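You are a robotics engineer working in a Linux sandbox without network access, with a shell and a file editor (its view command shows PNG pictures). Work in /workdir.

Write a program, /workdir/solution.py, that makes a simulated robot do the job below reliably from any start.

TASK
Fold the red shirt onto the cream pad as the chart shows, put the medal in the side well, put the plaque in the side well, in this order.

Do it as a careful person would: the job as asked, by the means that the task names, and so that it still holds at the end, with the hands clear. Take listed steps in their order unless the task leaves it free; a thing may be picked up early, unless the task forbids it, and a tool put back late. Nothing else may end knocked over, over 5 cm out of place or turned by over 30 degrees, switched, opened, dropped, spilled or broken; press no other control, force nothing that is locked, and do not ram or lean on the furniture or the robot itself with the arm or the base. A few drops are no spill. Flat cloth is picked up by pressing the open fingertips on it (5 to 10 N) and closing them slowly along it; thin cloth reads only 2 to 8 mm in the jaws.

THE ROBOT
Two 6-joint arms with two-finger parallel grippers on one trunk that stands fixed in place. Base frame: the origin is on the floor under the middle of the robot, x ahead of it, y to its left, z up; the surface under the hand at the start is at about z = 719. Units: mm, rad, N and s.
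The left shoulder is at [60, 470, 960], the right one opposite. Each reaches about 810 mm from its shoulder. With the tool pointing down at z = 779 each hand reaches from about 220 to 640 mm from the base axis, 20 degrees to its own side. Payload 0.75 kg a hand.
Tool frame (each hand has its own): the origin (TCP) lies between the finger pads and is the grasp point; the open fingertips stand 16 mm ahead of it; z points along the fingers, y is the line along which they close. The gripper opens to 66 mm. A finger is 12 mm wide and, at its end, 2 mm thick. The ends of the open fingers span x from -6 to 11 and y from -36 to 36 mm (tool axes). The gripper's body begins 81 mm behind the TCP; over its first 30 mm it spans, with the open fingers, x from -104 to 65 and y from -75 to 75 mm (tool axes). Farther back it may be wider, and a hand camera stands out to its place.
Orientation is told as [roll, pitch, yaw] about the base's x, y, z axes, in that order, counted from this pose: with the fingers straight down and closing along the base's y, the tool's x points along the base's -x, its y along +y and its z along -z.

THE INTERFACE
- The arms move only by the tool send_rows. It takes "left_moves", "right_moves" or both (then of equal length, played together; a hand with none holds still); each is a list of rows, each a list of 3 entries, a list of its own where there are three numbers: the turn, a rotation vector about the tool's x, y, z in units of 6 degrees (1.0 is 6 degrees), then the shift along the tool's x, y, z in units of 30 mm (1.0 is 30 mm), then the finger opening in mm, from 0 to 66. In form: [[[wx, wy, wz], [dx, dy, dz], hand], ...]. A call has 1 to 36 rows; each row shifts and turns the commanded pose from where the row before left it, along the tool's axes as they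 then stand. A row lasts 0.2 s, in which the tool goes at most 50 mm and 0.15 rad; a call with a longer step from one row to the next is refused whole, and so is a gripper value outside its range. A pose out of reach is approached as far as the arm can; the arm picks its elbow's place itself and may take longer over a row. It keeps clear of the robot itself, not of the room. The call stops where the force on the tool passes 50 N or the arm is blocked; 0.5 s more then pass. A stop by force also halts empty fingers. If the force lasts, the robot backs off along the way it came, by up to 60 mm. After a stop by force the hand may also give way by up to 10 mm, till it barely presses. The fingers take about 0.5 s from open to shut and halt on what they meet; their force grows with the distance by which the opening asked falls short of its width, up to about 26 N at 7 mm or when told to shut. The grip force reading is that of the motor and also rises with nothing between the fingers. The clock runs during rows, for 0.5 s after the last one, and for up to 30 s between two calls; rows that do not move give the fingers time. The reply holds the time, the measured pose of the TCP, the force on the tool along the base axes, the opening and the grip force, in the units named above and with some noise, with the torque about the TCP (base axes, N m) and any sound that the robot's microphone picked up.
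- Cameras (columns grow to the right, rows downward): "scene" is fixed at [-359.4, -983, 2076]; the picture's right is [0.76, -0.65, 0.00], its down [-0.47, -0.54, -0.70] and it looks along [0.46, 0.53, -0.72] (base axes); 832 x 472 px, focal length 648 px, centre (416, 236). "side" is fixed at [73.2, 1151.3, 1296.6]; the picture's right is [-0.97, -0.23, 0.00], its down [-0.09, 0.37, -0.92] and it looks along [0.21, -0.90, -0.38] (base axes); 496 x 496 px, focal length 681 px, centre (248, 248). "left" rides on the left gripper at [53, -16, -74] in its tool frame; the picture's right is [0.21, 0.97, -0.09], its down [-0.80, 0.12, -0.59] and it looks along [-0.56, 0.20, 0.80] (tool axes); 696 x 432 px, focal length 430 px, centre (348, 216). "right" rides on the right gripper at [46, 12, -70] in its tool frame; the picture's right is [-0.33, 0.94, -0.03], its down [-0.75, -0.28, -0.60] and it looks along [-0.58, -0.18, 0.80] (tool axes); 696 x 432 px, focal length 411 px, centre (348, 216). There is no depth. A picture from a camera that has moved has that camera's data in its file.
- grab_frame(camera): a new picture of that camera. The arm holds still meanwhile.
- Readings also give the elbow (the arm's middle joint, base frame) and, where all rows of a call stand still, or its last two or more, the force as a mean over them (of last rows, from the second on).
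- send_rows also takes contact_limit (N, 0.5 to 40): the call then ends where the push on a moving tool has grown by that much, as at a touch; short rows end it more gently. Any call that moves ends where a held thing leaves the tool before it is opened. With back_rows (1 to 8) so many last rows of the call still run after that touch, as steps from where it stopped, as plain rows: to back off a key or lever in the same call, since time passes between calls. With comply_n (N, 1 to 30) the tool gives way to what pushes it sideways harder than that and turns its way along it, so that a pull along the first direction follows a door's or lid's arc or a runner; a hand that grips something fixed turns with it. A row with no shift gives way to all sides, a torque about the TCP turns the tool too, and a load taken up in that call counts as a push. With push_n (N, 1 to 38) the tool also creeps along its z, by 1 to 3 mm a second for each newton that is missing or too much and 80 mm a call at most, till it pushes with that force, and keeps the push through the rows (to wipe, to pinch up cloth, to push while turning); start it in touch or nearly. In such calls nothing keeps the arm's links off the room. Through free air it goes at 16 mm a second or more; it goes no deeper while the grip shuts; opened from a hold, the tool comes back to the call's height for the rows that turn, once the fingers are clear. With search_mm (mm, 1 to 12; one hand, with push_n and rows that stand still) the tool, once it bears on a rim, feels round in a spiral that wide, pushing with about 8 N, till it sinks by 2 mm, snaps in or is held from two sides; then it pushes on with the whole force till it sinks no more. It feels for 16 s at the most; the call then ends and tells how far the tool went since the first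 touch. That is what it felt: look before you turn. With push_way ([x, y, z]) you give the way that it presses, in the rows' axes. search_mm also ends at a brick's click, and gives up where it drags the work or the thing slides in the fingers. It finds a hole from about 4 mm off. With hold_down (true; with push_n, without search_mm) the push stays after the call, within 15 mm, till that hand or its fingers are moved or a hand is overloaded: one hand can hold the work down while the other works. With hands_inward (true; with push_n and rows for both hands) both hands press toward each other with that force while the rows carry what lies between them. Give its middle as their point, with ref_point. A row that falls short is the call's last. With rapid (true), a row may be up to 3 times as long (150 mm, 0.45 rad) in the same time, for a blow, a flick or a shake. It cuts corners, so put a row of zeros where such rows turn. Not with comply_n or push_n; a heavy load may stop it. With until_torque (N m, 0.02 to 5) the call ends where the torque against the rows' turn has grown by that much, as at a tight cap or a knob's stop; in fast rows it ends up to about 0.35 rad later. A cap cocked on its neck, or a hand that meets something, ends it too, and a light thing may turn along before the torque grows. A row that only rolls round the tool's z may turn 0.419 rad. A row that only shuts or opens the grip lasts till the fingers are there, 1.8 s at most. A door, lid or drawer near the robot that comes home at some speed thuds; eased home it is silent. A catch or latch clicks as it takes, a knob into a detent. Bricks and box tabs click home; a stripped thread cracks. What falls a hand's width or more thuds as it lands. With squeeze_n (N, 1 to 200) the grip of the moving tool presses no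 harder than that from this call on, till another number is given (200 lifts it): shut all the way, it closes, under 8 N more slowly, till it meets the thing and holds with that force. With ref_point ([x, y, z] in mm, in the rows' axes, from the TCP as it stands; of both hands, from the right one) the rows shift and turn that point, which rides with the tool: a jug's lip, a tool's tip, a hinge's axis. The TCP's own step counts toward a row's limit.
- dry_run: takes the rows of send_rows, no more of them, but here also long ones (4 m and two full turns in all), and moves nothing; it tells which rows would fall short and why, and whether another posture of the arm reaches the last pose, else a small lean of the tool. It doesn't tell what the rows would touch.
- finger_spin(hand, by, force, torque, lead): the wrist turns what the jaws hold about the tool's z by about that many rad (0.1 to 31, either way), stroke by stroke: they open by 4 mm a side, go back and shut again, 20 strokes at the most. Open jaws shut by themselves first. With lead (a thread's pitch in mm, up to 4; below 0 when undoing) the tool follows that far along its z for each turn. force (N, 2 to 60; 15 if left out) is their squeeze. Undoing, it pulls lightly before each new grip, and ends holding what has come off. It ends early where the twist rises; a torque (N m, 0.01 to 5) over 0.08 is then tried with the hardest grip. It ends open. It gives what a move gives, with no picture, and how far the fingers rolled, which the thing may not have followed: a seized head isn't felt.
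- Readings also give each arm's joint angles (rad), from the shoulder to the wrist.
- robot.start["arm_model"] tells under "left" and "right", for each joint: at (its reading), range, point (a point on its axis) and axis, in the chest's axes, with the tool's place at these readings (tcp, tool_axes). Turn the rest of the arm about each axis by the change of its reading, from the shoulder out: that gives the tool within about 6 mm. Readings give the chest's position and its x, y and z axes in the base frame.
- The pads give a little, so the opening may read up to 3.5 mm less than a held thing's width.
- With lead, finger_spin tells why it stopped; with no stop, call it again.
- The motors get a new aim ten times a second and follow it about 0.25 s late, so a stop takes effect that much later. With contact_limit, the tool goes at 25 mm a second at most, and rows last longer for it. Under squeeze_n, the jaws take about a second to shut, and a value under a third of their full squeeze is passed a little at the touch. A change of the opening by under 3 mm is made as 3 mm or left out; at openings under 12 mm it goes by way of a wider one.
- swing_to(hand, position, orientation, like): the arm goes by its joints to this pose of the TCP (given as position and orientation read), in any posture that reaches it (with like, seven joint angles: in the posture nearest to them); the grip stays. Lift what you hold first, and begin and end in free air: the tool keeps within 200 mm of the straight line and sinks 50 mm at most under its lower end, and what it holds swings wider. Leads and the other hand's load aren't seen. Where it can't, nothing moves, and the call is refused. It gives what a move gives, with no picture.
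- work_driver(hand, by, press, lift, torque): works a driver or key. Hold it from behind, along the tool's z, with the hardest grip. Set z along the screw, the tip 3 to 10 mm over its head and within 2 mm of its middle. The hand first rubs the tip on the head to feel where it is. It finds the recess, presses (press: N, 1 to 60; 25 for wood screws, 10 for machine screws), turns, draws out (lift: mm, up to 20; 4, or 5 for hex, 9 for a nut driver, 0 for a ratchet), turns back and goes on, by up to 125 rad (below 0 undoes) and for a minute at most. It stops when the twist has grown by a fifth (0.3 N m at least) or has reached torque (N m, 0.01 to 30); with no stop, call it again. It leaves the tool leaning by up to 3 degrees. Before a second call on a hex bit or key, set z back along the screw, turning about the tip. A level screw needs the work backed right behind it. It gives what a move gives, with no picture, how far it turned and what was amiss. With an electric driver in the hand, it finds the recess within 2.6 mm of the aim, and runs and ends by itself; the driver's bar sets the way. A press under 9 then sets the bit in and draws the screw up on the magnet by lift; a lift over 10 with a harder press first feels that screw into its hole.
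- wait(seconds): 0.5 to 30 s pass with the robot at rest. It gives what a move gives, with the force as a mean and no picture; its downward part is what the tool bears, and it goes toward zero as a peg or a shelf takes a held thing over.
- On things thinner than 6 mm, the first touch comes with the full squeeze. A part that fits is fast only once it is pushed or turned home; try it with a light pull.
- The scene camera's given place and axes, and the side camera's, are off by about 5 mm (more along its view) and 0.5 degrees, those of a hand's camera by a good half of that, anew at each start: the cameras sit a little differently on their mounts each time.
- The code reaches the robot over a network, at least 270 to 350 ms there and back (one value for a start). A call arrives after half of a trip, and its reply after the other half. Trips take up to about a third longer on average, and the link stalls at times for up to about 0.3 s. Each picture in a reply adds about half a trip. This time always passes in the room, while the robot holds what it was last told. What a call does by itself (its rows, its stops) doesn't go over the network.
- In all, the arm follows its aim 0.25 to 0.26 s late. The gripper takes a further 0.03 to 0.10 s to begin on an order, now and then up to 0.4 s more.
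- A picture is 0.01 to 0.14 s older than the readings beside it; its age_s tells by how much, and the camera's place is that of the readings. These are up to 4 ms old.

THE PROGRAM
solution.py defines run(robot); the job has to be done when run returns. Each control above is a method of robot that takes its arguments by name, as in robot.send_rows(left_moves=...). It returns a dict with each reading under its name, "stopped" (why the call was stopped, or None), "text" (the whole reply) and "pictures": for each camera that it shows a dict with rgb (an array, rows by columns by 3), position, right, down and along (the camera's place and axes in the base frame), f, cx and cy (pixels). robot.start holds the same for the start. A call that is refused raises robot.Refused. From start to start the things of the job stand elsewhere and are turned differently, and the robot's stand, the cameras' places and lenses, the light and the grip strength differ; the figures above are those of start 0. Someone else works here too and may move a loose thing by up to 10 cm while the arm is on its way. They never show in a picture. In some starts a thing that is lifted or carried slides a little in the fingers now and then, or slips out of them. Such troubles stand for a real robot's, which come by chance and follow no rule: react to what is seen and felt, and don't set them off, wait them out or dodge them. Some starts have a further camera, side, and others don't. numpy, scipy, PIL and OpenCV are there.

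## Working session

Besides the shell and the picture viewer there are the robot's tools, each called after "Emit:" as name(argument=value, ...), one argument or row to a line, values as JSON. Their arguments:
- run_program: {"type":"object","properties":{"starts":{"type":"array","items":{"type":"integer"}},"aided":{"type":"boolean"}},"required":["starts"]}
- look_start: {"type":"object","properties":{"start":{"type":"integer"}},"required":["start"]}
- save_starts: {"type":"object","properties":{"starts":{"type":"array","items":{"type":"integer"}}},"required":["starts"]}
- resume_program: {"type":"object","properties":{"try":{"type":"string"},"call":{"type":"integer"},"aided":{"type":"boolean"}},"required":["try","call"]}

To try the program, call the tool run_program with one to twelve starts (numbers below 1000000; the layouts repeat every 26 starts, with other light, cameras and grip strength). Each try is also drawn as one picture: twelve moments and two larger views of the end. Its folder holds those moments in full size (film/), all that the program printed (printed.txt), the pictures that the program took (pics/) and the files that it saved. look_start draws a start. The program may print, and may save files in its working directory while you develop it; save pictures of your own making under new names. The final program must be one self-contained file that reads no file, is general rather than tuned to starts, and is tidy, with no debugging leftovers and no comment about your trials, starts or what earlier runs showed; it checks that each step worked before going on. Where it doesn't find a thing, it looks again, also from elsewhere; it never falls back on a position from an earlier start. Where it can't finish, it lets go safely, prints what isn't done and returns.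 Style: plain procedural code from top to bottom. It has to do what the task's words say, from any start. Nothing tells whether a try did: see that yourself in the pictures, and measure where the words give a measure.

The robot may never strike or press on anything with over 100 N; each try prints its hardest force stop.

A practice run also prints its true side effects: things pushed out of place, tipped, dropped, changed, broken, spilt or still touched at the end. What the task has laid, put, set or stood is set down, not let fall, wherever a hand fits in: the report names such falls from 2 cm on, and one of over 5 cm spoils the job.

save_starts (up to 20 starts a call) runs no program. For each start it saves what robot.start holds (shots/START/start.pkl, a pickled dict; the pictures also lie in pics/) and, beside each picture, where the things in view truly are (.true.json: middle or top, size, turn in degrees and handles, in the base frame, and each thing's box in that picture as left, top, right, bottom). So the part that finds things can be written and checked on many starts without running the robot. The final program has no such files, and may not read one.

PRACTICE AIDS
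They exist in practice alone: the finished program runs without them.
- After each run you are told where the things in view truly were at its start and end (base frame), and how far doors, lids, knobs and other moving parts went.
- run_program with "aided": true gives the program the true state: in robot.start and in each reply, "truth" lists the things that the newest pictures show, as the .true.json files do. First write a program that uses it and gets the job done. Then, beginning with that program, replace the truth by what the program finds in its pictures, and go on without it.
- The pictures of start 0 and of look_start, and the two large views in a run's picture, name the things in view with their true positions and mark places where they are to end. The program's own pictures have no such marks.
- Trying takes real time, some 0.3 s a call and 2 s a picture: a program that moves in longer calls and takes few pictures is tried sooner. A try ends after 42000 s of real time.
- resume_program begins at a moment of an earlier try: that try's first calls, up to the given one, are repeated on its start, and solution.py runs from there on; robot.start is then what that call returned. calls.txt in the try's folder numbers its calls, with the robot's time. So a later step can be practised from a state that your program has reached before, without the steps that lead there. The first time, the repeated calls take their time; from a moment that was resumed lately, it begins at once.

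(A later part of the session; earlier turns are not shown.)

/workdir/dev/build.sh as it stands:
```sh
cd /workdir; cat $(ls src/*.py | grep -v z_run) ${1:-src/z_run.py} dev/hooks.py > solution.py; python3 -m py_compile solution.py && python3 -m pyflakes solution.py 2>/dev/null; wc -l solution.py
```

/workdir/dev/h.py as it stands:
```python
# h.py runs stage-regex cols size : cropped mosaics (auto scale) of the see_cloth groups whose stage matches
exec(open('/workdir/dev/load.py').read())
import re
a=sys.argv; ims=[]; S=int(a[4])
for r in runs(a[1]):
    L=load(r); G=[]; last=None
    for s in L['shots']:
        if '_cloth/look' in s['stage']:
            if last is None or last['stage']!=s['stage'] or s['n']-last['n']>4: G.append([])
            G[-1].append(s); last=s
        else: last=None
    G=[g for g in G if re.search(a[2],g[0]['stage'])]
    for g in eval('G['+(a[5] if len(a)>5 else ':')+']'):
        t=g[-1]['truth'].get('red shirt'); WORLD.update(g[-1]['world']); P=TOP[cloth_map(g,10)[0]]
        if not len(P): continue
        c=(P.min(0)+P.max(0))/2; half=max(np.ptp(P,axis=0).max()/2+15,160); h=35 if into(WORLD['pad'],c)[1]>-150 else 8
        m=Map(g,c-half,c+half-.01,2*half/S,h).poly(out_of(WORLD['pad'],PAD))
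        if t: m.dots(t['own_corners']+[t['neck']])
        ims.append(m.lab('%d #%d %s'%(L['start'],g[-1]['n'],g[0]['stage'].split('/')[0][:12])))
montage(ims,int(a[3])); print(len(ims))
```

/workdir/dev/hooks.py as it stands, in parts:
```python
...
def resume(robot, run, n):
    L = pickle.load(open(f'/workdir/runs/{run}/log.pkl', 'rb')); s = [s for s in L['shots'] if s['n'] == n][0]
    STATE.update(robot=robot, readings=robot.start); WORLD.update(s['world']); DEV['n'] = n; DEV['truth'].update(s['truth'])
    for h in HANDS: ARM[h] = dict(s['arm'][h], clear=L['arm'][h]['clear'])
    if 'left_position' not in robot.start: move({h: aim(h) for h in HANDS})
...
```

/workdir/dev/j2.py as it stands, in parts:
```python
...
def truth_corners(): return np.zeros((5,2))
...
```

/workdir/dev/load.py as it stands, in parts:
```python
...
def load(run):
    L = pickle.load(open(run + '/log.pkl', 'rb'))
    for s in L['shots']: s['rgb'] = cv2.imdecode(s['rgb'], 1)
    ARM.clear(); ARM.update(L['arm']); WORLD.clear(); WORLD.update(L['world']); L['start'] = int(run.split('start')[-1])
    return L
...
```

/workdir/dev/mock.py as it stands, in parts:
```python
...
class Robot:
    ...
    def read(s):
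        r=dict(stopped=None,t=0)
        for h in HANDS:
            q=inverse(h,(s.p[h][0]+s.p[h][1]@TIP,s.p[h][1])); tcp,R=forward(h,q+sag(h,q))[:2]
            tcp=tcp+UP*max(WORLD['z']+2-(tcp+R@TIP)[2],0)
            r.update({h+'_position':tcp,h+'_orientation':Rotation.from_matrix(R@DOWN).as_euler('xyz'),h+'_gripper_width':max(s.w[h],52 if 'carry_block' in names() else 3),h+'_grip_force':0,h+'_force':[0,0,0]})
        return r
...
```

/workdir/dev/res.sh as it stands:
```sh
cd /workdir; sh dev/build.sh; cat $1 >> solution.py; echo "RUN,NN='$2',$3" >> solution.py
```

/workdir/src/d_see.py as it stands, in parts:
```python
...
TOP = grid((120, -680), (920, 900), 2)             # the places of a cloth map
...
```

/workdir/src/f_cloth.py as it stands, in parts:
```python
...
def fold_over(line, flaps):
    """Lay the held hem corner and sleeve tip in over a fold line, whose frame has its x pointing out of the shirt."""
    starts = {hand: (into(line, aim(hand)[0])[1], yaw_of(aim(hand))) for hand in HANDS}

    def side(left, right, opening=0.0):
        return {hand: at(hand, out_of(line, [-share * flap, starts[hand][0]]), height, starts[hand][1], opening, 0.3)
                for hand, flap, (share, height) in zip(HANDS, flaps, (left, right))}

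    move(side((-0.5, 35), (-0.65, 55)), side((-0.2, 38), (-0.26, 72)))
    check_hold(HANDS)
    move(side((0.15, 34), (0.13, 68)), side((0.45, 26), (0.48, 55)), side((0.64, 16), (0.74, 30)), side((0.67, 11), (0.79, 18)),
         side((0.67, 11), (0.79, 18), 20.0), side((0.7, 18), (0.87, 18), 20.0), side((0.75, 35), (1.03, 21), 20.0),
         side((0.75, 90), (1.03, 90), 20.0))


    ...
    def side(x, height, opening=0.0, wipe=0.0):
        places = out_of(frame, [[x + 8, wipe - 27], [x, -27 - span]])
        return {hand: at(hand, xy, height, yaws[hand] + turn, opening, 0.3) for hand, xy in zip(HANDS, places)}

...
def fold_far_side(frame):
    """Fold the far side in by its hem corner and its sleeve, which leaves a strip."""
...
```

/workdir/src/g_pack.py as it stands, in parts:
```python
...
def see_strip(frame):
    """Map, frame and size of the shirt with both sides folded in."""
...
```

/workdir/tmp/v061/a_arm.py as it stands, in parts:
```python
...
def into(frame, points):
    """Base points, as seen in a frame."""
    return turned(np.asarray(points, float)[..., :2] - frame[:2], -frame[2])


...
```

View /workdir/tmp/m.png

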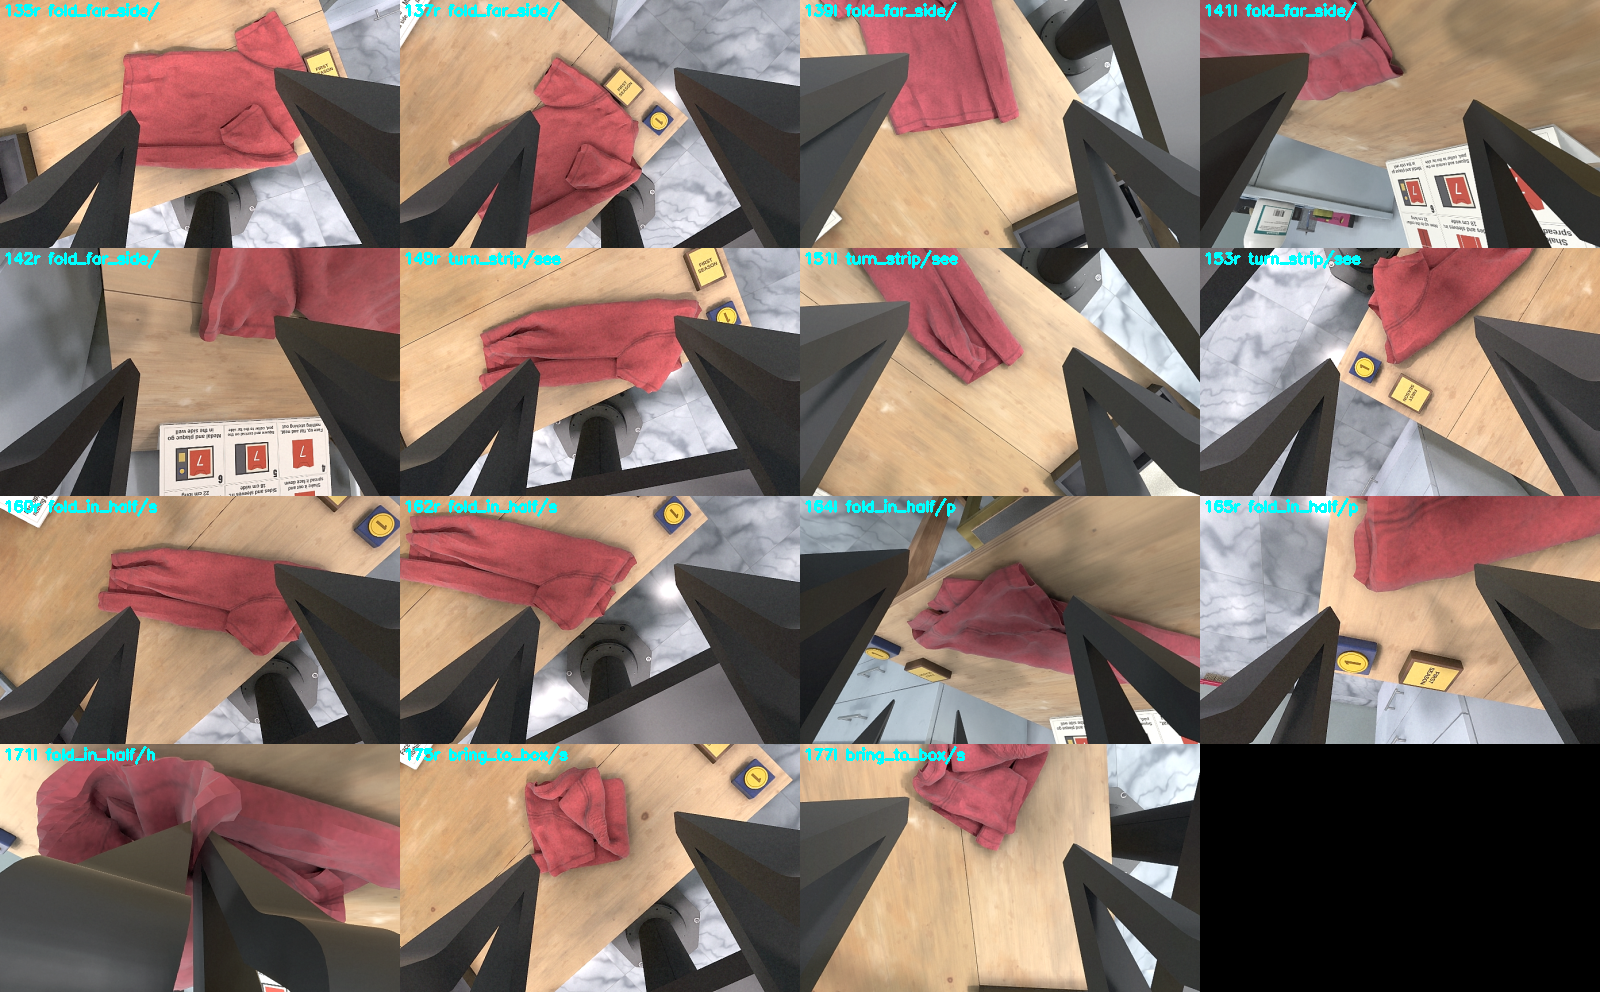

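```bash
cd /workdir && for s in 3412 3386; do grep -A14 -E "^far" runs/074_start$s/out.txt | grep -v "^shift" | cut -c1-190; echo; done; python dev/h.py 074 'fold_far|turn_strip' 4 380
```

```text
far [374.83 127.6   -0.12] D,B [[253.0, -0.0], [338.0, -329.0]] [[39.0, 33.0], [246.0, 1.0], [325.0, -331.0], [138.0, -295.0], [94.0, -381.0]]
#140 t268 r1512 fold_far_side/pinch/swing | l [525 179 112] e[-1  1 -3] F[1 0 1] w65.9 | r [ 583 -298  116] e[0 0 1] F[-5 -1  1] w65.9 
#141 shot 43 left fold_far_side/pinch/cloth_shift S [[418,155,740],[619,98,734],[656,-241,737],[475,-182,742],[421,-262,728]] top 755
#142 shot 44 right fold_far_side/pinch/cloth_shift S [[418,155,740],[619,98,734],[656,-241,737],[475,-182,742],[421,-262,728]] top 755
#143 t272 r1515 fold_far_side/pinch/touch_down/move | l [630  90  28] e[-1  0  0] F[-6  3  1] w37.8 | r [ 661 -234   32] e[1 0 4] F[2 1 1] w37.8 
#144 t273 r1525 fold_far_side/pinch/touch_down/move | l [635  88   7] e[ 4 -2  6] F[-5  4  4] w38.2 | r [ 666 -233    4] e[5 1 5] F[-2  1  3] w37.8 
#145 t275 r1542 fold_far_side/pinch | l [636  85   7] e[ 4 -4  7] F[-2  3  3] w2.0 | r [ 665 -230    4] e[4 4 6] F[-6 -2  5] w2.3 
#146 t276 r1571 fold_far_side/fold_over/move | l [549  98  33] e[ 0 -1 -5] F[ 4 -4 -2] w2.0 | r [ 539 -222   68] e[ 2  0 -4] F[ 4  2 -2] w2.3 
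#147 t284 r1707 fold_far_side/fold_over/move | l [461 107  89] e[ 2 -1 -1] F[ 0  0 -2] w19.9 | r [ 335 -199   88] e[ 1  1 -2] F[-1 -2 -2] w20.3 
#148 t287 r1719 turn_strip/see_strip/see_cloth/shoot_cloth/look/swing | r [428 -93 347] e[ 2 -1 -1] F[-3 -4 -2] w65.9 | l [329 422 272] e[-1  2 -3] F[2 0 1] w19.9 
#149 shot 45 right turn_strip/see_strip/see_cloth/shoot_cloth/look S [[412,154,740],[445,120,753],[318,-190,731],[481,-176,741],[424,-264,727]] top 767
#150 t291 r1723 turn_strip/see_strip/see_cloth/shoot_cloth/look/swing | l [404 107 346] e[-2  1 -4] F[-4  3 -3] w65.5 | r [ 333 -421  278] e[ 3 -1  4] F[3 0 2] w65.9 
#151 shot 46 left turn_strip/see_strip/see_cloth/shoot_cloth/look S [[412,154,740],[445,120,753],[318,-190,731],[481,-176,741],[424,-264,727]] top 767

far [381.82 155.07  -0.09] D,B [[241.0, -0.0], [333.0, -319.0]] [[52.0, 19.0], [234.0, 4.0], [322.0, -324.0], [141.0, -282.0], [79.0, -408.0]]
#134 t257 r1321 fold_far_side/pinch/swing | l [545 192 113] e[-4  0 -2] F[-3  1  0] w65.5 | r [ 572 -266  113] e[ 0 -2 -2] F[1 0 2] w65.5 
#135 shot 44 left fold_far_side/pinch/cloth_shift S [[435,169,737],[615,137,734],[672,-198,738],[495,-139,737],[422,-259,728]] top 749
#136 shot 45 right fold_far_side/pinch/cloth_shift S [[435,169,737],[615,137,734],[672,-198,738],[495,-139,737],[422,-259,728]] top 749
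#137 t261 r1325 fold_far_side/pinch/touch_down/move | l [617 126  26] e[-5  1 -2] F[-3  1  1] w37.4 | r [ 671 -197   20] e[-5 -1 -8] F[-6 -2  1] w37.4 
#138 t262 r1332 fold_far_side/pinch/touch_down/move | l [626 121   6] e[ 3 -4  6] F[-5  3  4] w37.4 | r [ 680 -194    7] e[4 2 7] F[-6 -3  2] w37.4 
#139 t264 r1352 fold_far_side/pinch | l [626 120   6] e[ 4 -5  7] F[-6  2  2] w3.2 | r [ 682 -193    8] e[6 3 8] F[-2 -1  2] w2.2 
#140 t265 r1382 fold_far_side/fold_over/move | l [557 130  38] e[ 4 -1  0] F[ 4 -2 -1] w3.2 | r [ 556 -185   77] e[4 1 5] F[ 5  3 -1] w2.2 
#141 t269 r1420 fold_far_side/fold_over/move | l [475 137  94] e[3 0 4] F[ 0  0 -1] w20.2 | r [ 355 -167   97] e[4 3 7] F[ 0 -1 -2] w20.2 
#142 t272 r1422 turn_strip/see_strip/see_cloth/shoot_cloth/look/swing | r [437 -55 349] e[ 1 -1 -3] F[-2 -5 -3] w65.9 | l [330 420 273] e[ 0  0 -1] F[ 3 -1  1] w20.2 
#143 shot 46 right turn_strip/see_strip/see_cloth/shoot_cloth/look S [[440,177,738],[464,150,746],[371,-182,748],[497,-133,734],[424,-253,728]] top 755
#144 t274 r1425 turn_strip/see_strip/see_cloth/shoot_cloth/look/swing | r [ 489 -221  353] e[ 0 -3  0] F[2 3 2] w65.9 
#145 shot 47 right turn_strip/see_strip/see_cloth/shoot_cloth/look S [[440,177,738],[464,150,746],[371,-182,748],[497,-133,734],[424,-253,728]] top 755

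10
```

View /workdir/tmp/m.png

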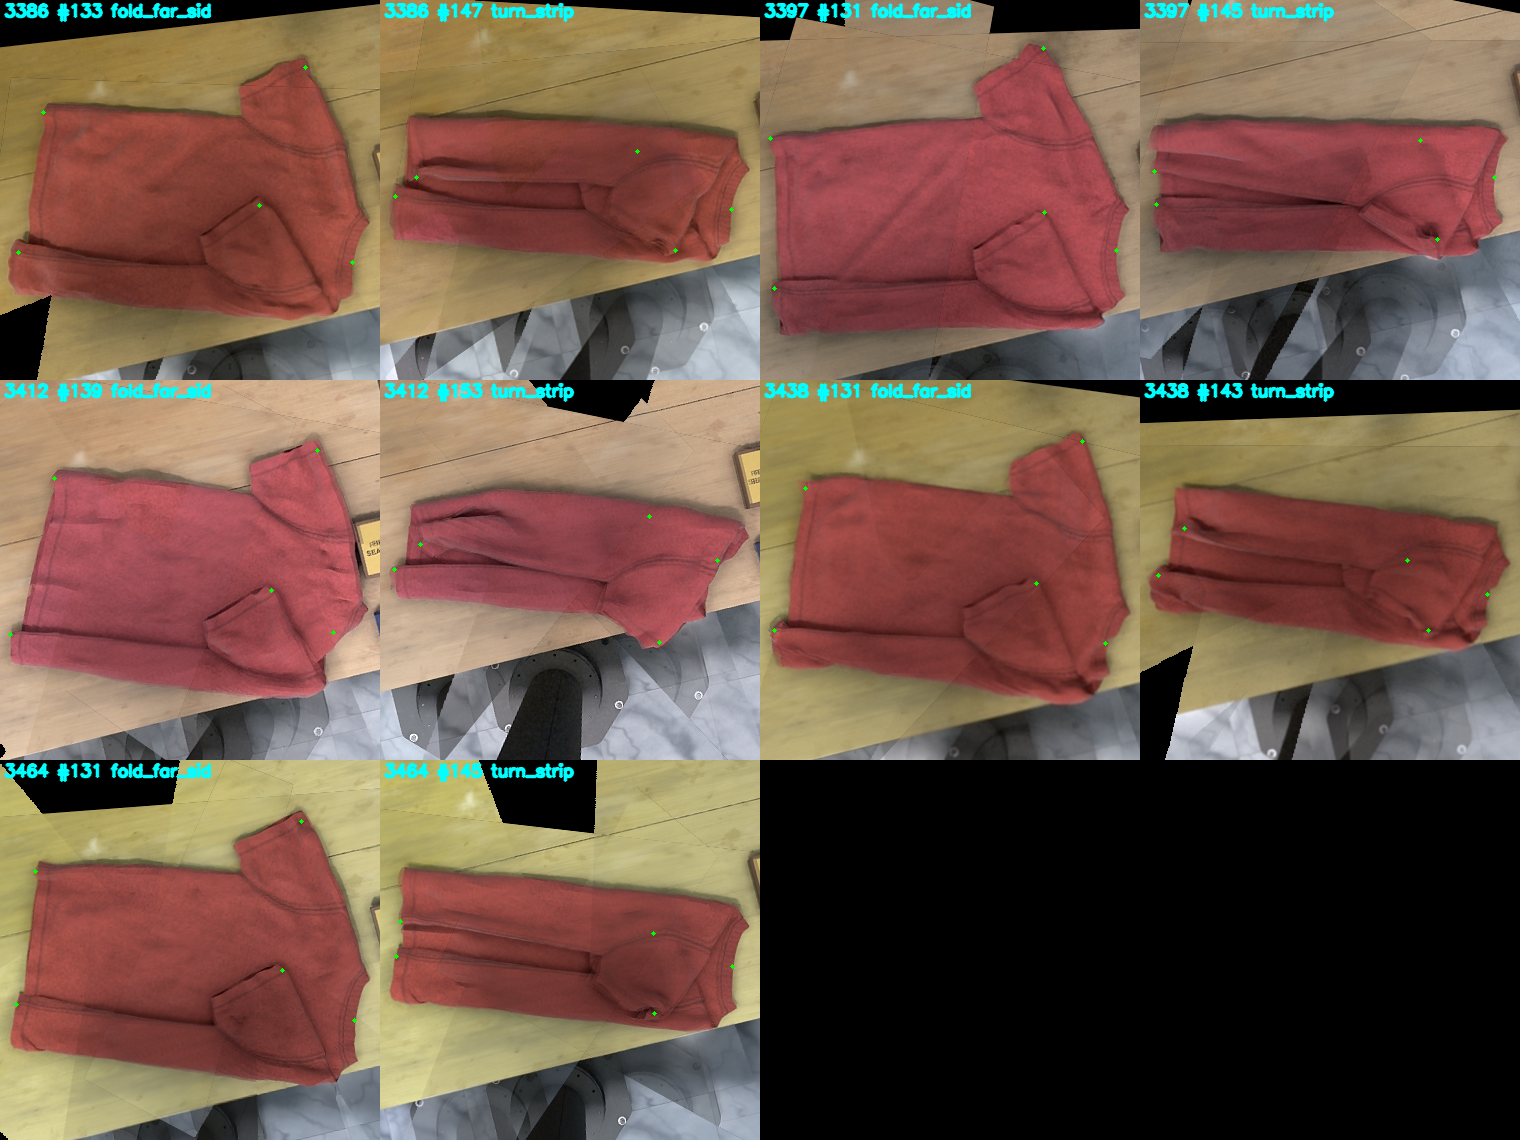

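```bash
cd /workdir && cat > dev/w2.py <<'E'
import re,glob,sys,pickle,numpy as np
rows=[]
f=lambda k:np.array([float(v) for v in k.split()])
for r in sorted(sum([glob.glob('/workdir/runs/'+a+'_*') for a in sys.argv[1:]],[])):
    try: T=open(r+'/out.txt').read()
    except: continue
    if '\nhalf' not in T: continue
    fr=f(re.findall(r'\nfar \[(.*?)\]',T)[-1]); u=np.array([np.cos(fr[2]),np.sin(fr[2])])
    m=re.findall(r'#\d+ t(\d+) r(\d+) fold_far_side/fold_over/move \| l \[(.*?)\] e\[(.*?)\].*?\| r \[(.*?)\] e\[(.*?)\] F\[(.*?)\] w([\d.]+)',T)
    p=re.findall(r'fold_far_side/pinch .*?r \[(.*?)\] e\[(.*?)\]',T)[-1]
    S0=np.array(eval(re.findall(r'fold_far_side/pinch/cloth_shift S (\[\[.*?\]\])',T)[-1])); S1=np.array(eval(re.findall(r'turn_strip/\S+ S (\[\[.*?\]\])',T)[0]))
    L=pickle.load(open(r+'/log.pkl','rb')); dz=L['world']['z']-(L['truth']['side well']['top'][2]-6)
    st,size=map(f,re.findall(r'\nhalf \[(.*?)\] \[(.*?)\]',T)[-1]); t0=np.array(eval(re.findall(r'\nhalf .*?(\[\[.*\]\])',T)[-1]))
    end=f(m[-1][4]); s=int(r.split('start')[-1])
    rows.append(((end[:2]-S1[2,:2])@u,s,s%26,int(m[-1][0])-int(m[0][0]),float(m[0][7])*10,end[2]-90+dz,f(p[0])[2]+dz,(S0[2,:2]-f(p[0])[:2])@u,(end[:2]-fr[:2])@u,end[0],t0[2,1]-size[1]/2,S1[2,2]-L['world']['z']+dz))
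print(*['%6s'%k for k in 'ahead start lay dur w*10 ez touch tip0 endx X over tipz'.split()])
for r in sorted(rows): print(*['%6.0f'%v for v in r])
print(*['%6.2f'%v for v in np.corrcoef(np.array(rows).T)[0]])
E
python dev/w2.py 057 058 059 060 061 074; sed -n 140,150p runs/066_start3386/calls.txt | tr '\n' ';'
```

```text
 ahead  start    lay    dur   w*10     ez  touch   tip0   endx      X   over   tipz
   -62    430     14      4     19     -0      4    -13      2    292    -54     25
   -32    444      2      8     22      2      3     -4     23    326    -51     21
   -32    487     19      8     23     -3      2      1     -2    288    -15     19
   -29    475      7      4     22      3      5     -8      1    297    -22     16
   -29    486     18      8     22      4      5     -8      3    315    -20     18
   -28    468      0      8     23      5      8    -14     -1    301     -9     24
   -26    476      8      4     23      3      2     -4      1    285    -17     20
   -25    440     24      3     27      5      5     -3    -17    294     -8     24
   -24    446      4      8     24      3      7     -2     -2    290    -13     20
   -24    453     11      8     23     -2      2     -5      5    299    -17     17
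   -23    457     15      8     21      4      4    -16      8    298    -22     23
   -23    463     21      8     22     -3      1     -9      3    299    -15     19
   -22    492     24      8     21      1      4     -2      0    321    -23     21
   -22    488     20      8     22      3      3    -10      8    315    -29     24
   -22    443      1      3     23      3      3     -5      6    291    -24     23
   -21    482     14      4     26      3      5      2      6    300    -22     22
   -21    419      3      3     24      1      1      8     11    300    -10     25
   -21   3464      6      3     25      3      7    -10      3    352    -16     21
   -20    471      3      3     25     -0      3      1      5    298     -6     29
   -20    449      7      8     25      3      3     -6     -2    291    -10     24
   -20    474      6      9     23     -2      5    -11      0    354    -15     19
   -20    485     17      9     25     -2      5     -4     -2    359    -12     30
   -20    421      5      4     26      3      6    -11     -7    290     -6     25
   -20    478     10      8     23      4      9     -8      2    329    -14     24
   -20   3438      6      8     20      5      7     -8      1    346    -17     27
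   -19    490     22      8     22      1      4     -0     -1    290      5     23
   -17   3386      6      4     22      7      8    -10      2    355    -14     22
   -17    461     19      4     28      1      3      3      3    301    -10     26
   -17    469      1      8     24     -0      2     -9      4    294    -12     24
   -16    481     13      8     24      2      3     -7      3    296    -10     25
   -16    484     16      8     24     -0      4    -10     -2    297     -1     23
   -16    477      9      4     22      2      4     -7     -3    310      3     25
   -15    438     22      9     22      1      3      2      2    288     -1     24
   -15   3397     17      4     28     -5      6     -1     -3    369    -16     30
   -14    472      4      8     24      8      6     -3      3    294     -3     28
   -14    479     11      4     27      3      3     -2      3    294    -13     24
   -11    432     16      3     22      1      3     -1      6    307    -12     23
   -10    455     13      3     23      3      5     -7      2    287     -3     26
   -10    428     12      8     22     -1      2     -6      9    294     -1     26
   -10    416      0      8     24      4      7     -7    -15    274     12     23
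    -8    473      5      4     28      4      6    -11      2    287     -1     30
    -8    436     20      4     24     -1      3    -11      7    313     -7     25
    -8    466     24      8     35      0      5     -4      0    325      1     28
    -7    470      2      4     29     -1      5     -6     -9    282     12     21
    -6    425      9      4     29      4      4     -5    -15    304     11     24
    -3    426     10      3     21      4      9    -10    -12    313     16     25
    -2    459     17      8     23      3      5     -2     10    380     -6     35
    -1    483     15      3     27      2      3    -11     -1    282      6     28
     1    480     12      9     22      1      3     -3     -1    283     16     24
     2    489     21      8     25     -0      2     -2      1    291     18     26
    18   3412      6      8     23     -3      3     -8     -0    335     27      5
    22    422      6      8     23      2      6    -12     -2    343     33     18
  1.00   0.14  -0.03   0.07   0.28  -0.06   0.05  -0.01  -0.20   0.16   0.87  -0.03
140 265.2 s send_rows;141 267.1 s send_rows;142 269.0 s send_rows;143 272.5 s send_rows;144 275.9 s send_rows;145 276.3 s grab_frame;146 279.0 s send_rows;147 279.3 s grab_frame;148 283.7 s send_rows;149 285.2 s send_rows;150 286.4 s send_rows;
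```

```bash
cd /workdir && python - <<'E'
s=open('src/f_cloth.py').read()
s=s.replace('''side((0.7, 18), (0.87, 18), 20.0), side((0.75, 35), (1.03, 21), 20.0),
         side((0.75, 90), (1.03, 90), 20.0))''','''side((0.7, 18), (0.85, 21), 20.0), side((0.75, 35), (0.93, 28), 20.0),
         side((0.75, 90), (0.97, 90), 20.0))''')
open('src/f_cloth.py','w').write(s)
E
grep -E "^strip|^#13[3-9] shot" runs/074_start3412/out.txt | cut -c1-100; cat > tmp/t5.py <<'E'
def run0(robot):
    resume(robot, RUN, NN)
    frame = np.array([374.83, 127.6, -0.12])
    frame = fold_far_side(frame)
    cloth, strip, size = see_strip(frame)
    print(size, into(strip, truth_corners()).round().tolist(), into(strip, TOP[cloth]).max(0) - size / 2)
E
sh dev/res.sh tmp/t5.py 074_start3412 139
```

```text
strip [389.2  179.46  -0.11] [136. 570.]
#135 shot 40 right fold_far_side/see_cloth/shoot_cloth/look S [[418,155,740],[619,98,734],[656,-241,
#137 shot 41 right fold_far_side/see_cloth/shoot_cloth/look S [[418,155,740],[619,98,734],[656,-241,
#139 shot 42 left fold_far_side/see_cloth/shoot_cloth/look S [[418,155,740],[619,98,734],[656,-241,7
1567 solution.py
```

Emit:
resume_program(
  try="074_start3412",
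  call=139,
  aided=true,
)

```text
start 3412: the program ran to its end; ended at 312 s after 24 calls; force stops 0; side effects: none; picture: runs/075_start3412/film.png
truly, at the start (base frame, mm): red shirt middle [445.0, 117.0, 748.0], its own corners (two of the hem, then the upper outer ends) [[394.0, 96.0, 729.0], [450.0, 122.0, 728.0], [475.0, 53.0, 727.0], [407.0, 234.0, 727.0]], the middle of its top edge [493.0, 150.0, 728.0], 22% lying open; medal middle [609.0, -136.0, 736.0], turned -73.0 degrees; side well top [348.0, 410.0, 732.0], turned -85.0 degrees; plaque middle [501.0, -168.0, 734.0], turned 25.0 degrees
truly, at the end (base frame, mm): red shirt middle [432.0, -83.0, 735.0], its own corners (two of the hem, then the upper outer ends) [[403.0, 159.0, 740.0], [429.0, 121.0, 749.0], [364.0, -210.0, 751.0], [466.0, -169.0, 746.0]], the middle of its top edge [429.0, -260.0, 727.0], 45% lying open; medal middle [429.0, -342.0, 736.0], turned 106.0 degrees; side well top [348.0, 410.0, 732.0], turned -85.0 degrees; plaque middle [532.0, -319.0, 734.0], turned -76.0 degrees; shadow box middle [339.0, 520.0, 742.0], turned -85.0 degrees; pad middle [336.0, 563.0, 740.0]; spray bottle trigger middle [799.0, -467.0, 1091.0], turned to -0.0 degrees (shut 0.0, open 20.0); spray bottle middle [836.0, -467.0, 1001.0], turned 0.0 degrees
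truly, parts that move: spray bottle trigger turns from 0 (shut) to 20 (open) degrees: -0 at the start, -0 to -0 on the way, -0 at the end; white frame strut turns from 0 (shut) to 38 (open) degrees: 38.4 at the start, 38.4 to 38.4 on the way, 38.4 at the end
[402.3  159.21] [[216.0, 46.0], [180.0, 18.0], [-154.0, 66.0], [-108.0, -34.0], [-201.0, -1.0]] [19.77  2.9 ]
```

```bash
cd /workdir && sh dev/build.sh
```

```text
1567 solution.py
```

Emit:
run_program(
  starts=[422,3490,3484,3486,3491,3493,3495,3500,3501,3504,3508,3418],
  aided=true,
)

```text
start 422: the program ran to its end; ended at 541 s after 267 calls; force stops 0; side effects: none; picture: runs/076_start422/film.png
truly, at the start (base frame, mm): red shirt middle [445.0, 117.0, 748.0], its own corners (two of the hem, then the upper outer ends) [[394.0, 96.0, 729.0], [450.0, 123.0, 728.0], [475.0, 53.0, 727.0], [407.0, 234.0, 727.0]], the middle of its top edge [493.0, 150.0, 728.0], 22% lying open; medal middle [609.0, -136.0, 736.0], turned -73.0 degrees; side well top [348.0, 410.0, 732.0], turned -85.0 degrees; plaque middle [501.0, -168.0, 734.0], turned 25.0 degrees; shadow box middle [339.0, 520.0, 742.0], turned -85.0 degrees
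truly, at the end (base frame, mm): red shirt middle [340.0, 561.0, 755.0], its own corners (two of the hem, then the upper outer ends) [[435.0, 581.0, 757.0], [445.0, 517.0, 756.0], [352.0, 602.0, 753.0], [381.0, 525.0, 756.0]], the middle of its top edge [446.0, 574.0, 761.0], 27% lying open; medal middle [395.0, 416.0, 742.0], turned -174.0 degrees; side well top [346.0, 411.0, 732.0], turned -86.0 degrees; plaque middle [302.0, 408.0, 740.0], turned -83.0 degrees; shadow box middle [338.0, 521.0, 742.0], turned -86.0 degrees; pad middle [335.0, 563.0, 740.0]
truly, parts that move: white frame strut turns from 0 (shut) to 38 (open) degrees: 38.4 at the start, 38.4 to 38.4 on the way, 38.4 at the end
The shirt is 212 by 189 mm, 10 mm off the middle and 0 degrees askew; it sticks out by 17 mm at most.
Not done: folding the shirt as neatly as the chart shows.

start 3490: the program ran to its end; ended at 526 s after 271 calls; force stops 0; side effects: none; picture: runs/076_start3490/film.png
truly, at the start (base frame, mm): red shirt middle [445.0, 117.0, 748.0], its own corners (two of the hem, then the upper outer ends) [[394.0, 96.0, 729.0], [450.0, 123.0, 728.0], [475.0, 53.0, 727.0], [407.0, 234.0, 727.0]], the middle of its top edge [493.0, 150.0, 728.0], 22% lying open; medal middle [609.0, -136.0, 736.0], turned -73.0 degrees; side well top [348.0, 410.0, 732.0], turned -85.0 degrees; plaque middle [501.0, -168.0, 734.0], turned 25.0 degrees; shadow box middle [339.0, 520.0, 742.0], turned -85.0 degrees; pad middle [336.0, 563.0, 740.0]
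truly, at the end (base frame, mm): red shirt middle [331.0, 570.0, 756.0], its own corners (two of the hem, then the upper outer ends) [[434.0, 605.0, 754.0], [438.0, 584.0, 754.0], [321.0, 579.0, 751.0], [345.0, 499.0, 761.0]], the middle of its top edge [431.0, 584.0, 759.0], 24% lying open; medal middle [396.0, 419.0, 742.0], turned -173.0 degrees; side well top [347.0, 411.0, 732.0], turned -86.0 degrees; plaque middle [300.0, 409.0, 740.0], turned -86.0 degrees; shadow box middle [338.0, 522.0, 742.0], turned -86.0 degrees; pad middle [335.0, 564.0, 740.0]
truly, parts that move: spray bottle trigger turns from 0 (shut) to 20 (open) degrees: -0 at the start, -0 to -0 on the way, -0 at the end; white frame strut turns from 0 (shut) to 38 (open) degrees: 38.4 at the start, 38.4 to 38.4 on the way, 38.4 at the end
The shirt is 208 by 164 mm, 6 mm off the middle and 0 degrees askew; it sticks out by 12 mm at most.

start 3484: the program ran to its end; ended at 522 s after 271 calls; force stops 0; side effects: none; picture: runs/076_start3484/film.png
truly, at the start (base frame, mm): red shirt middle [338.0, -97.0, 741.0], its own corners (two of the hem, then the upper outer ends) [[286.0, -117.0, 722.0], [342.0, -92.0, 721.0], [366.0, -161.0, 720.0], [302.0, 21.0, 721.0]], the middle of its top edge [386.0, -65.0, 721.0], 22% lying open; medal middle [260.0, -347.0, 728.0], turned -116.0 degrees; side well top [426.0, 289.0, 725.0], turned -94.0 degrees; plaque middle [420.0, -305.0, 728.0], turned 114.0 degrees
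truly, at the end (base frame, mm): red shirt middle [434.0, 443.0, 748.0], its own corners (two of the hem, then the upper outer ends) [[553.0, 479.0, 753.0], [551.0, 414.0, 760.0], [418.0, 467.0, 742.0], [429.0, 408.0, 750.0]], the middle of its top edge [518.0, 434.0, 744.0], 27% lying open; medal middle [479.0, 281.0, 734.0], turned -4.0 degrees; side well top [426.0, 288.0, 725.0], turned -94.0 degrees; plaque middle [382.0, 290.0, 734.0], turned 86.0 degrees; pad middle [437.0, 441.0, 733.0]; shadow box middle [434.0, 398.0, 735.0], turned -94.0 degrees; spray bottle middle [518.0, -772.0, 994.0], turned -54.0 degrees
truly, parts that move: white frame strut turns from 0 (shut) to 38 (open) degrees: 38.4 at the start, 38.4 to 38.4 on the way, 38.4 at the end
The shirt is 215 by 175 mm, 10 mm off the middle and 1 degrees askew; it sticks out by 10 mm at most.

start 3486: the program ran to its end; ended at 522 s after 273 calls; force stops 0; side effects: none; picture: runs/076_start3486/film.png
truly, at the start (base frame, mm): red shirt middle [407.0, -23.0, 748.0], its own corners (two of the hem, then the upper outer ends) [[352.0, -31.0, 729.0], [412.0, -19.0, 728.0], [421.0, -92.0, 727.0], [397.0, 100.0, 727.0]], the middle of its top edge [461.0, -2.0, 728.0], 22% lying open; medal middle [433.0, -235.0, 735.0], turned -121.0 degrees; side well top [485.0, 293.0, 732.0], turned -101.0 degrees; plaque middle [283.0, -255.0, 734.0], turned 167.0 degrees; shadow box middle [506.0, 402.0, 742.0], turned -101.0 degrees; pad middle [514.0, 444.0, 740.0]
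truly, at the end (base frame, mm): red shirt middle [502.0, 444.0, 755.0], its own corners (two of the hem, then the upper outer ends) [[614.0, 453.0, 754.0], [610.0, 425.0, 755.0], [526.0, 483.0, 753.0], [496.0, 411.0, 756.0]], the middle of its top edge [595.0, 415.0, 760.0], 25% lying open; medal middle [537.0, 286.0, 741.0], turned -9.0 degrees; side well top [484.0, 292.0, 732.0], turned -101.0 degrees; plaque middle [440.0, 299.0, 740.0], turned 81.0 degrees; shadow box middle [505.0, 401.0, 742.0], turned -101.0 degrees; pad middle [513.0, 443.0, 740.0]
truly, parts that move: white frame strut turns from 0 (shut) to 38 (open) degrees: 38.4 at the start, 38.4 to 38.4 on the way, 38.4 at the end
The shirt is 210 by 170 mm, 8 mm off the middle and 3 degrees askew; it sticks out by 8 mm at most.

start 3491: the program ran to its end; ended at 549 s after 281 calls; force stops 0; side effects: none; picture: runs/076_start3491/film.png
truly, at the start (base frame, mm): red shirt middle [350.0, 160.0, 738.0], its own corners (two of the hem, then the upper outer ends) [[295.0, 149.0, 719.0], [355.0, 165.0, 717.0], [367.0, 92.0, 717.0], [334.0, 282.0, 717.0]], the middle of its top edge [403.0, 183.0, 718.0], 22% lying open; medal middle [244.0, -200.0, 726.0], turned -119.0 degrees; side well top [393.0, 459.0, 722.0], turned -99.0 degrees; plaque middle [400.0, -154.0, 725.0], turned 161.0 degrees; shadow box middle [411.0, 568.0, 732.0], turned -99.0 degrees; pad middle [418.0, 611.0, 730.0]
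truly, at the end (base frame, mm): red shirt middle [420.0, 617.0, 745.0], its own corners (two of the hem, then the upper outer ends) [[536.0, 629.0, 748.0], [534.0, 595.0, 751.0], [459.0, 676.0, 744.0], [425.0, 572.0, 746.0]], the middle of its top edge [510.0, 608.0, 752.0], 26% lying open; medal middle [448.0, 446.0, 732.0], turned 172.0 degrees; side well top [393.0, 460.0, 722.0], turned -99.0 degrees; plaque middle [347.0, 466.0, 731.0], turned 82.0 degrees; spray bottle trigger middle [523.0, -672.0, 1081.0], turned to -0.0 degrees (shut 0.0, open 20.0); shadow box middle [411.0, 569.0, 732.0], turned -99.0 degrees; spray bottle middle [560.0, -674.0, 991.0], turned -4.0 degrees; pad middle [418.0, 611.0, 730.0]
truly, parts that move: spray bottle trigger turns from 0 (shut) to 20 (open) degrees: -0 at the start, -0 to -0 on the way, -0 at the end; white frame strut turns from 0 (shut) to 38 (open) degrees: 38.4 at the start, 38.4 to 38.4 on the way, 38.4 at the end
The shirt is 217 by 169 mm, 10 mm off the middle and 1 degrees askew; it sticks out by 10 mm at most.

start 3493: the program ran to its end; ended at 562 s after 290 calls; force stops 0; side effects: none; picture: runs/076_start3493/film.png
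truly, at the start (base frame, mm): red shirt middle [448.0, 23.0, 733.0], its own corners (two of the hem, then the upper outer ends) [[412.0, -20.0, 714.0], [449.0, 30.0, 712.0], [504.0, -19.0, 712.0], [359.0, 108.0, 712.0]], the middle of its top edge [474.0, 74.0, 713.0], 22% lying open; medal middle [395.0, -269.0, 721.0], turned -99.0 degrees; side well top [452.0, 256.0, 717.0], turned -85.0 degrees; plaque middle [561.0, -321.0, 719.0], turned 158.0 degrees; shadow box middle [443.0, 366.0, 727.0], turned -85.0 degrees
truly, at the end (base frame, mm): red shirt middle [441.0, 419.0, 740.0], its own corners (two of the hem, then the upper outer ends) [[532.0, 459.0, 738.0], [541.0, 423.0, 736.0], [447.0, 480.0, 738.0], [474.0, 374.0, 743.0]], the middle of its top edge [541.0, 418.0, 741.0], 24% lying open; medal middle [505.0, 264.0, 727.0], turned 4.0 degrees; plaque middle [404.0, 254.0, 725.0], turned 94.0 degrees; pad middle [439.0, 410.0, 725.0]; shadow box middle [443.0, 367.0, 727.0], turned -86.0 degrees
truly, parts that move: white frame strut turns from 0 (shut) to 38 (open) degrees: 38.4 at the start, 38.4 to 38.4 on the way, 38.4 at the end
Carrying the medal: a move was stopped in row 8 (right hand): the held thing left the tool; the commanded pose is now the measured one
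The shirt is 198 by 170 mm, 8 mm off the middle and 2 degrees askew; it sticks out by 15 mm at most.
Not done: folding the shirt as neatly as the chart shows.

start 3495: the program ran to its end; ended at 527 s after 272 calls; force stops 0; side effects: none; picture: runs/076_start3495/film.png
truly, at the start (base frame, mm): red shirt middle [326.0, -104.0, 743.0], its own corners (two of the hem, then the upper outer ends) [[280.0, -134.0, 724.0], [329.0, -97.0, 723.0], [368.0, -160.0, 722.0], [266.0, 3.0, 723.0]], the middle of its top edge [366.0, -62.0, 723.0], 22% lying open; medal middle [304.0, -270.0, 731.0], turned -99.0 degrees; side well top [435.0, 284.0, 727.0], turned -97.0 degrees; plaque middle [424.0, -330.0, 729.0], turned 145.0 degrees; shadow box middle [448.0, 393.0, 737.0], turned -97.0 degrees
truly, at the end (base frame, mm): red shirt middle [446.0, 442.0, 751.0], its own corners (two of the hem, then the upper outer ends) [[544.0, 450.0, 749.0], [545.0, 418.0, 753.0], [424.0, 444.0, 744.0], [464.0, 403.0, 752.0]], the middle of its top edge [549.0, 428.0, 754.0], 26% lying open; medal middle [487.0, 279.0, 737.0], turned -97.0 degrees; side well top [435.0, 284.0, 727.0], turned -97.0 degrees; plaque middle [388.0, 292.0, 735.0], turned 83.0 degrees; pad middle [454.0, 436.0, 735.0]; shadow box middle [449.0, 394.0, 737.0], turned -97.0 degrees; spray bottle trigger middle [570.0, -791.0, 1086.0], turned to -0.0 degrees (shut 0.0, open 20.0)
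truly, parts that move: spray bottle trigger turns from 0 (shut) to 20 (open) degrees: -0 at the start, -0 to -0 on the way, -0 at the end; white frame strut turns from 0 (shut) to 38 (open) degrees: 38.4 at the start, 38.4 to 38.4 on the way, 38.4 at the end
The shirt is 207 by 180 mm, 8 mm off the middle and 3 degrees askew; it sticks out by 11 mm at most.

start 3500: the program ran to its end; ended at 531 s after 285 calls; force stops 0; side effects: none; picture: runs/076_start3500/film.png
truly, at the start (base frame, mm): red shirt middle [462.0, 2.0, 749.0], its own corners (two of the hem, then the upper outer ends) [[413.0, -24.0, 730.0], [466.0, 8.0, 729.0], [499.0, -58.0, 728.0], [412.0, 114.0, 728.0]], the middle of its top edge [506.0, 39.0, 729.0], 22% lying open; medal middle [363.0, -279.0, 737.0], turned -119.0 degrees; side well top [475.0, 309.0, 733.0], turned -95.0 degrees; plaque middle [519.0, -271.0, 736.0], turned -77.0 degrees; shadow box middle [485.0, 419.0, 743.0], turned -95.0 degrees
truly, at the end (base frame, mm): red shirt middle [478.0, 461.0, 757.0], its own corners (two of the hem, then the upper outer ends) [[579.0, 482.0, 754.0], [570.0, 452.0, 760.0], [510.0, 541.0, 754.0], [506.0, 407.0, 759.0]], the middle of its top edge [582.0, 430.0, 756.0], 25% lying open; medal middle [527.0, 304.0, 743.0], turned -95.0 degrees; side well top [475.0, 309.0, 733.0], turned -95.0 degrees; plaque middle [429.0, 315.0, 742.0], turned -95.0 degrees; shadow box middle [485.0, 419.0, 743.0], turned -95.0 degrees; pad middle [489.0, 462.0, 741.0]; spray bottle trigger middle [628.0, -691.0, 1092.0], turned to -0.0 degrees (shut 0.0, open 20.0); spray bottle middle [646.0, -724.0, 1002.0], turned -62.0 degrees
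truly, parts that move: spray bottle trigger turns from 0 (shut) to 20 (open) degrees: -0 at the start, -0 to -0 on the way, -0 at the end; white frame strut turns from 0 (shut) to 38 (open) degrees: 38.4 at the start, 38.4 to 38.4 on the way, 38.4 at the end
The shirt is 215 by 169 mm, 10 mm off the middle and 1 degrees askew; it sticks out by 18 mm at most.
Not done: folding the shirt as neatly as the chart shows.

start 3501: the program ran to its end; ended at 516 s after 265 calls; force stops 0; side effects: none; picture: runs/076_start3501/film.png
truly, at the start (base frame, mm): red shirt middle [491.0, 34.0, 747.0], its own corners (two of the hem, then the upper outer ends) [[458.0, -11.0, 728.0], [492.0, 41.0, 727.0], [550.0, -4.0, 726.0], [397.0, 113.0, 727.0]], the middle of its top edge [514.0, 87.0, 727.0], 22% lying open; medal middle [445.0, -271.0, 736.0], turned -47.0 degrees; side well top [402.0, 383.0, 731.0], turned -73.0 degrees; plaque middle [649.0, -212.0, 734.0], turned 84.0 degrees; shadow box middle [370.0, 489.0, 741.0], turned -73.0 degrees; pad middle [358.0, 530.0, 739.0]
truly, at the end (base frame, mm): red shirt middle [356.0, 526.0, 754.0], its own corners (two of the hem, then the upper outer ends) [[454.0, 563.0, 758.0], [460.0, 498.0, 749.0], [357.0, 573.0, 753.0], [394.0, 493.0, 759.0]], the middle of its top edge [444.0, 548.0, 761.0], 27% lying open; medal middle [449.0, 397.0, 742.0], turned 17.0 degrees; side well top [402.0, 383.0, 731.0], turned -73.0 degrees; plaque middle [356.0, 368.0, 740.0], turned -73.0 degrees; shadow box middle [370.0, 489.0, 741.0], turned -73.0 degrees; pad middle [358.0, 530.0, 739.0]
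truly, parts that move: white frame strut turns from 0 (shut) to 38 (open) degrees: 38.4 at the start, 38.4 to 38.4 on the way, 38.4 at the end
The shirt is 208 by 181 mm, 3 mm off the middle and 5 degrees askew; it sticks out by 11 mm at most.

start 3504: the program ran to its end; ended at 528 s after 274 calls; force stops 0; side effects: none; picture: runs/076_start3504/film.png
truly, at the start (base frame, mm): red shirt middle [392.0, -164.0, 735.0], its own corners (two of the hem, then the upper outer ends) [[336.0, -162.0, 716.0], [398.0, -161.0, 715.0], [392.0, -234.0, 714.0], [406.0, -42.0, 715.0]], the middle of its top edge [449.0, -155.0, 715.0], 22% lying open; medal middle [351.0, -366.0, 722.0], turned -94.0 degrees; side well top [519.0, 235.0, 719.0], turned -101.0 degrees; plaque middle [482.0, -394.0, 721.0], turned 78.0 degrees
truly, at the end (base frame, mm): red shirt middle [534.0, 384.0, 743.0], its own corners (two of the hem, then the upper outer ends) [[640.0, 390.0, 744.0], [630.0, 359.0, 748.0], [582.0, 434.0, 742.0], [533.0, 316.0, 747.0]], the middle of its top edge [636.0, 362.0, 750.0], 25% lying open; medal middle [571.0, 226.0, 728.0], turned -11.0 degrees; side well top [517.0, 235.0, 719.0], turned -101.0 degrees; plaque middle [469.0, 249.0, 727.0], turned 78.0 degrees; pad middle [546.0, 385.0, 727.0]; shadow box middle [538.0, 344.0, 729.0], turned -101.0 degrees; spray bottle trigger middle [499.0, -798.0, 1078.0], turned to -0.0 degrees (shut 0.0, open 20.0)
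truly, parts that move: spray bottle trigger turns from 0 (shut) to 20 (open) degrees: -0 at the start, -0 to -0 on the way, -0 at the end; white frame strut turns from 0 (shut) to 38 (open) degrees: 38.4 at the start, 38.4 to 38.4 on the way, 38.4 at the end
The shirt is 207 by 177 mm, 11 mm off the middle and 2 degrees askew; it sticks out by 11 mm at most.

start 3508: the program ran to its end; ended at 557 s after 278 calls; force stops 0; side effects: none; picture: runs/076_start3508/film.png
truly, at the start (base frame, mm): red shirt middle [517.0, 45.0, 735.0], its own corners (two of the hem, then the upper outer ends) [[466.0, 22.0, 716.0], [521.0, 51.0, 715.0], [549.0, -17.0, 715.0], [473.0, 160.0, 715.0]], the middle of its top edge [563.0, 80.0, 715.0], 22% lying open; medal middle [389.0, -242.0, 722.0], turned -114.0 degrees; side well top [562.0, 307.0, 719.0], turned -93.0 degrees; plaque middle [538.0, -277.0, 722.0], turned -96.0 degrees; spray bottle trigger middle [744.0, -721.0, 1079.0], turned to -0.0 degrees (shut 0.0, open 20.0)
truly, at the end (base frame, mm): red shirt middle [560.0, 454.0, 744.0], its own corners (two of the hem, then the upper outer ends) [[681.0, 467.0, 753.0], [653.0, 449.0, 744.0], [563.0, 467.0, 736.0], [559.0, 424.0, 745.0]], the middle of its top edge [657.0, 458.0, 752.0], 25% lying open; medal middle [616.0, 306.0, 728.0], turned -93.0 degrees; side well top [562.0, 306.0, 719.0], turned -93.0 degrees; plaque middle [517.0, 307.0, 728.0], turned -92.0 degrees; pad middle [569.0, 459.0, 727.0]; shadow box middle [567.0, 416.0, 729.0], turned -93.0 degrees
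truly, parts that move: spray bottle trigger turns from 0 (shut) to 20 (open) degrees: -0 at the start, -0 to -0 on the way, -0 at the end; white frame strut turns from 0 (shut) to 38 (open) degrees: 38.5 at the start, 38.5 to 38.5 on the way, 38.5 at the end
The shirt is 215 by 169 mm, 6 mm off the middle and 2 degrees askew; it sticks out by 12 mm at most.

start 3418: the program ran to its end; ended at 514 s after 270 calls; force stops 0; side effects: none; picture: runs/076_start3418/film.png
truly, at the start (base frame, mm): red shirt middle [414.0, 35.0, 749.0], its own corners (two of the hem, then the upper outer ends) [[363.0, 13.0, 730.0], [419.0, 41.0, 729.0], [446.0, -28.0, 729.0], [373.0, 151.0, 729.0]], the middle of its top edge [461.0, 69.0, 729.0], 22% lying open; medal middle [425.0, -251.0, 736.0], turned -93.0 degrees; side well top [476.0, 341.0, 734.0], turned -100.0 degrees; plaque middle [254.0, -218.0, 736.0], turned -84.0 degrees; shadow box middle [495.0, 449.0, 744.0], turned -100.0 degrees; pad middle [502.0, 492.0, 742.0]
truly, at the end (base frame, mm): red shirt middle [496.0, 496.0, 758.0], its own corners (two of the hem, then the upper outer ends) [[608.0, 502.0, 762.0], [591.0, 471.0, 756.0], [504.0, 508.0, 756.0], [499.0, 435.0, 759.0]], the middle of its top edge [600.0, 495.0, 764.0], 25% lying open; medal middle [524.0, 333.0, 742.0], turned -10.0 degrees; side well top [476.0, 341.0, 734.0], turned -100.0 degrees; plaque middle [432.0, 349.0, 742.0], turned -98.0 degrees; spray bottle middle [504.0, -678.0, 1002.0], turned -57.0 degrees; shadow box middle [495.0, 450.0, 744.0], turned -100.0 degrees; pad middle [503.0, 492.0, 742.0]
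truly, parts that move: white frame strut turns from 0 (shut) to 38 (open) degrees: 38.4 at the start, 38.4 to 38.4 on the way, 38.4 at the end
The shirt is 211 by 165 mm, 6 mm off the middle and 1 degrees askew; it sticks out by 12 mm at most.
```

```bash
cd /workdir && python dev/w2.py 076; python dev/h.py 076 'turn_strip' 4 380; cp tmp/m.png tmp/m2.png; python dev/h.py 076 'smooth' 4 380 -1:
```

```text
 ahead  start    lay    dur   w*10     ez  touch   tip0   endx      X   over   tipz
   -19   3508     24      8     22      1      5     -6     10    327    -13     23
   -16   3495     11      3     23     -0      2     -6      9    293    -12     23
   -13   3501     17      3     26     -4      7     -1      6    373    -10     28
   -11   3504     20      4     19      0      2    -12     12    309    -22     25
    -9   3486      2      8     22     -2      4     -4      9    297     -5     27
    -9   3484      0      3     27      0      6     -7      8    313     -9     21
    -8   3493      9      8     28     -8      2      2      7    325      3     30
    -5   3418     12      8     23     -1      3     -1     13    303      0     26
    -2    422      6      3     27      1      6    -10      9    358      0     27
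     4   3491      7      3     26      2      4     -9     12    303      4     34
     4   3490      6      3     30      0      5     -9     11    353      2     36
     9   3500     16      3     29     -3      1     -5      8    305     11     21
  1.00  -0.16  -0.34  -0.38   0.67   0.08  -0.14  -0.20   0.19   0.02   0.83   0.40
12
12
```

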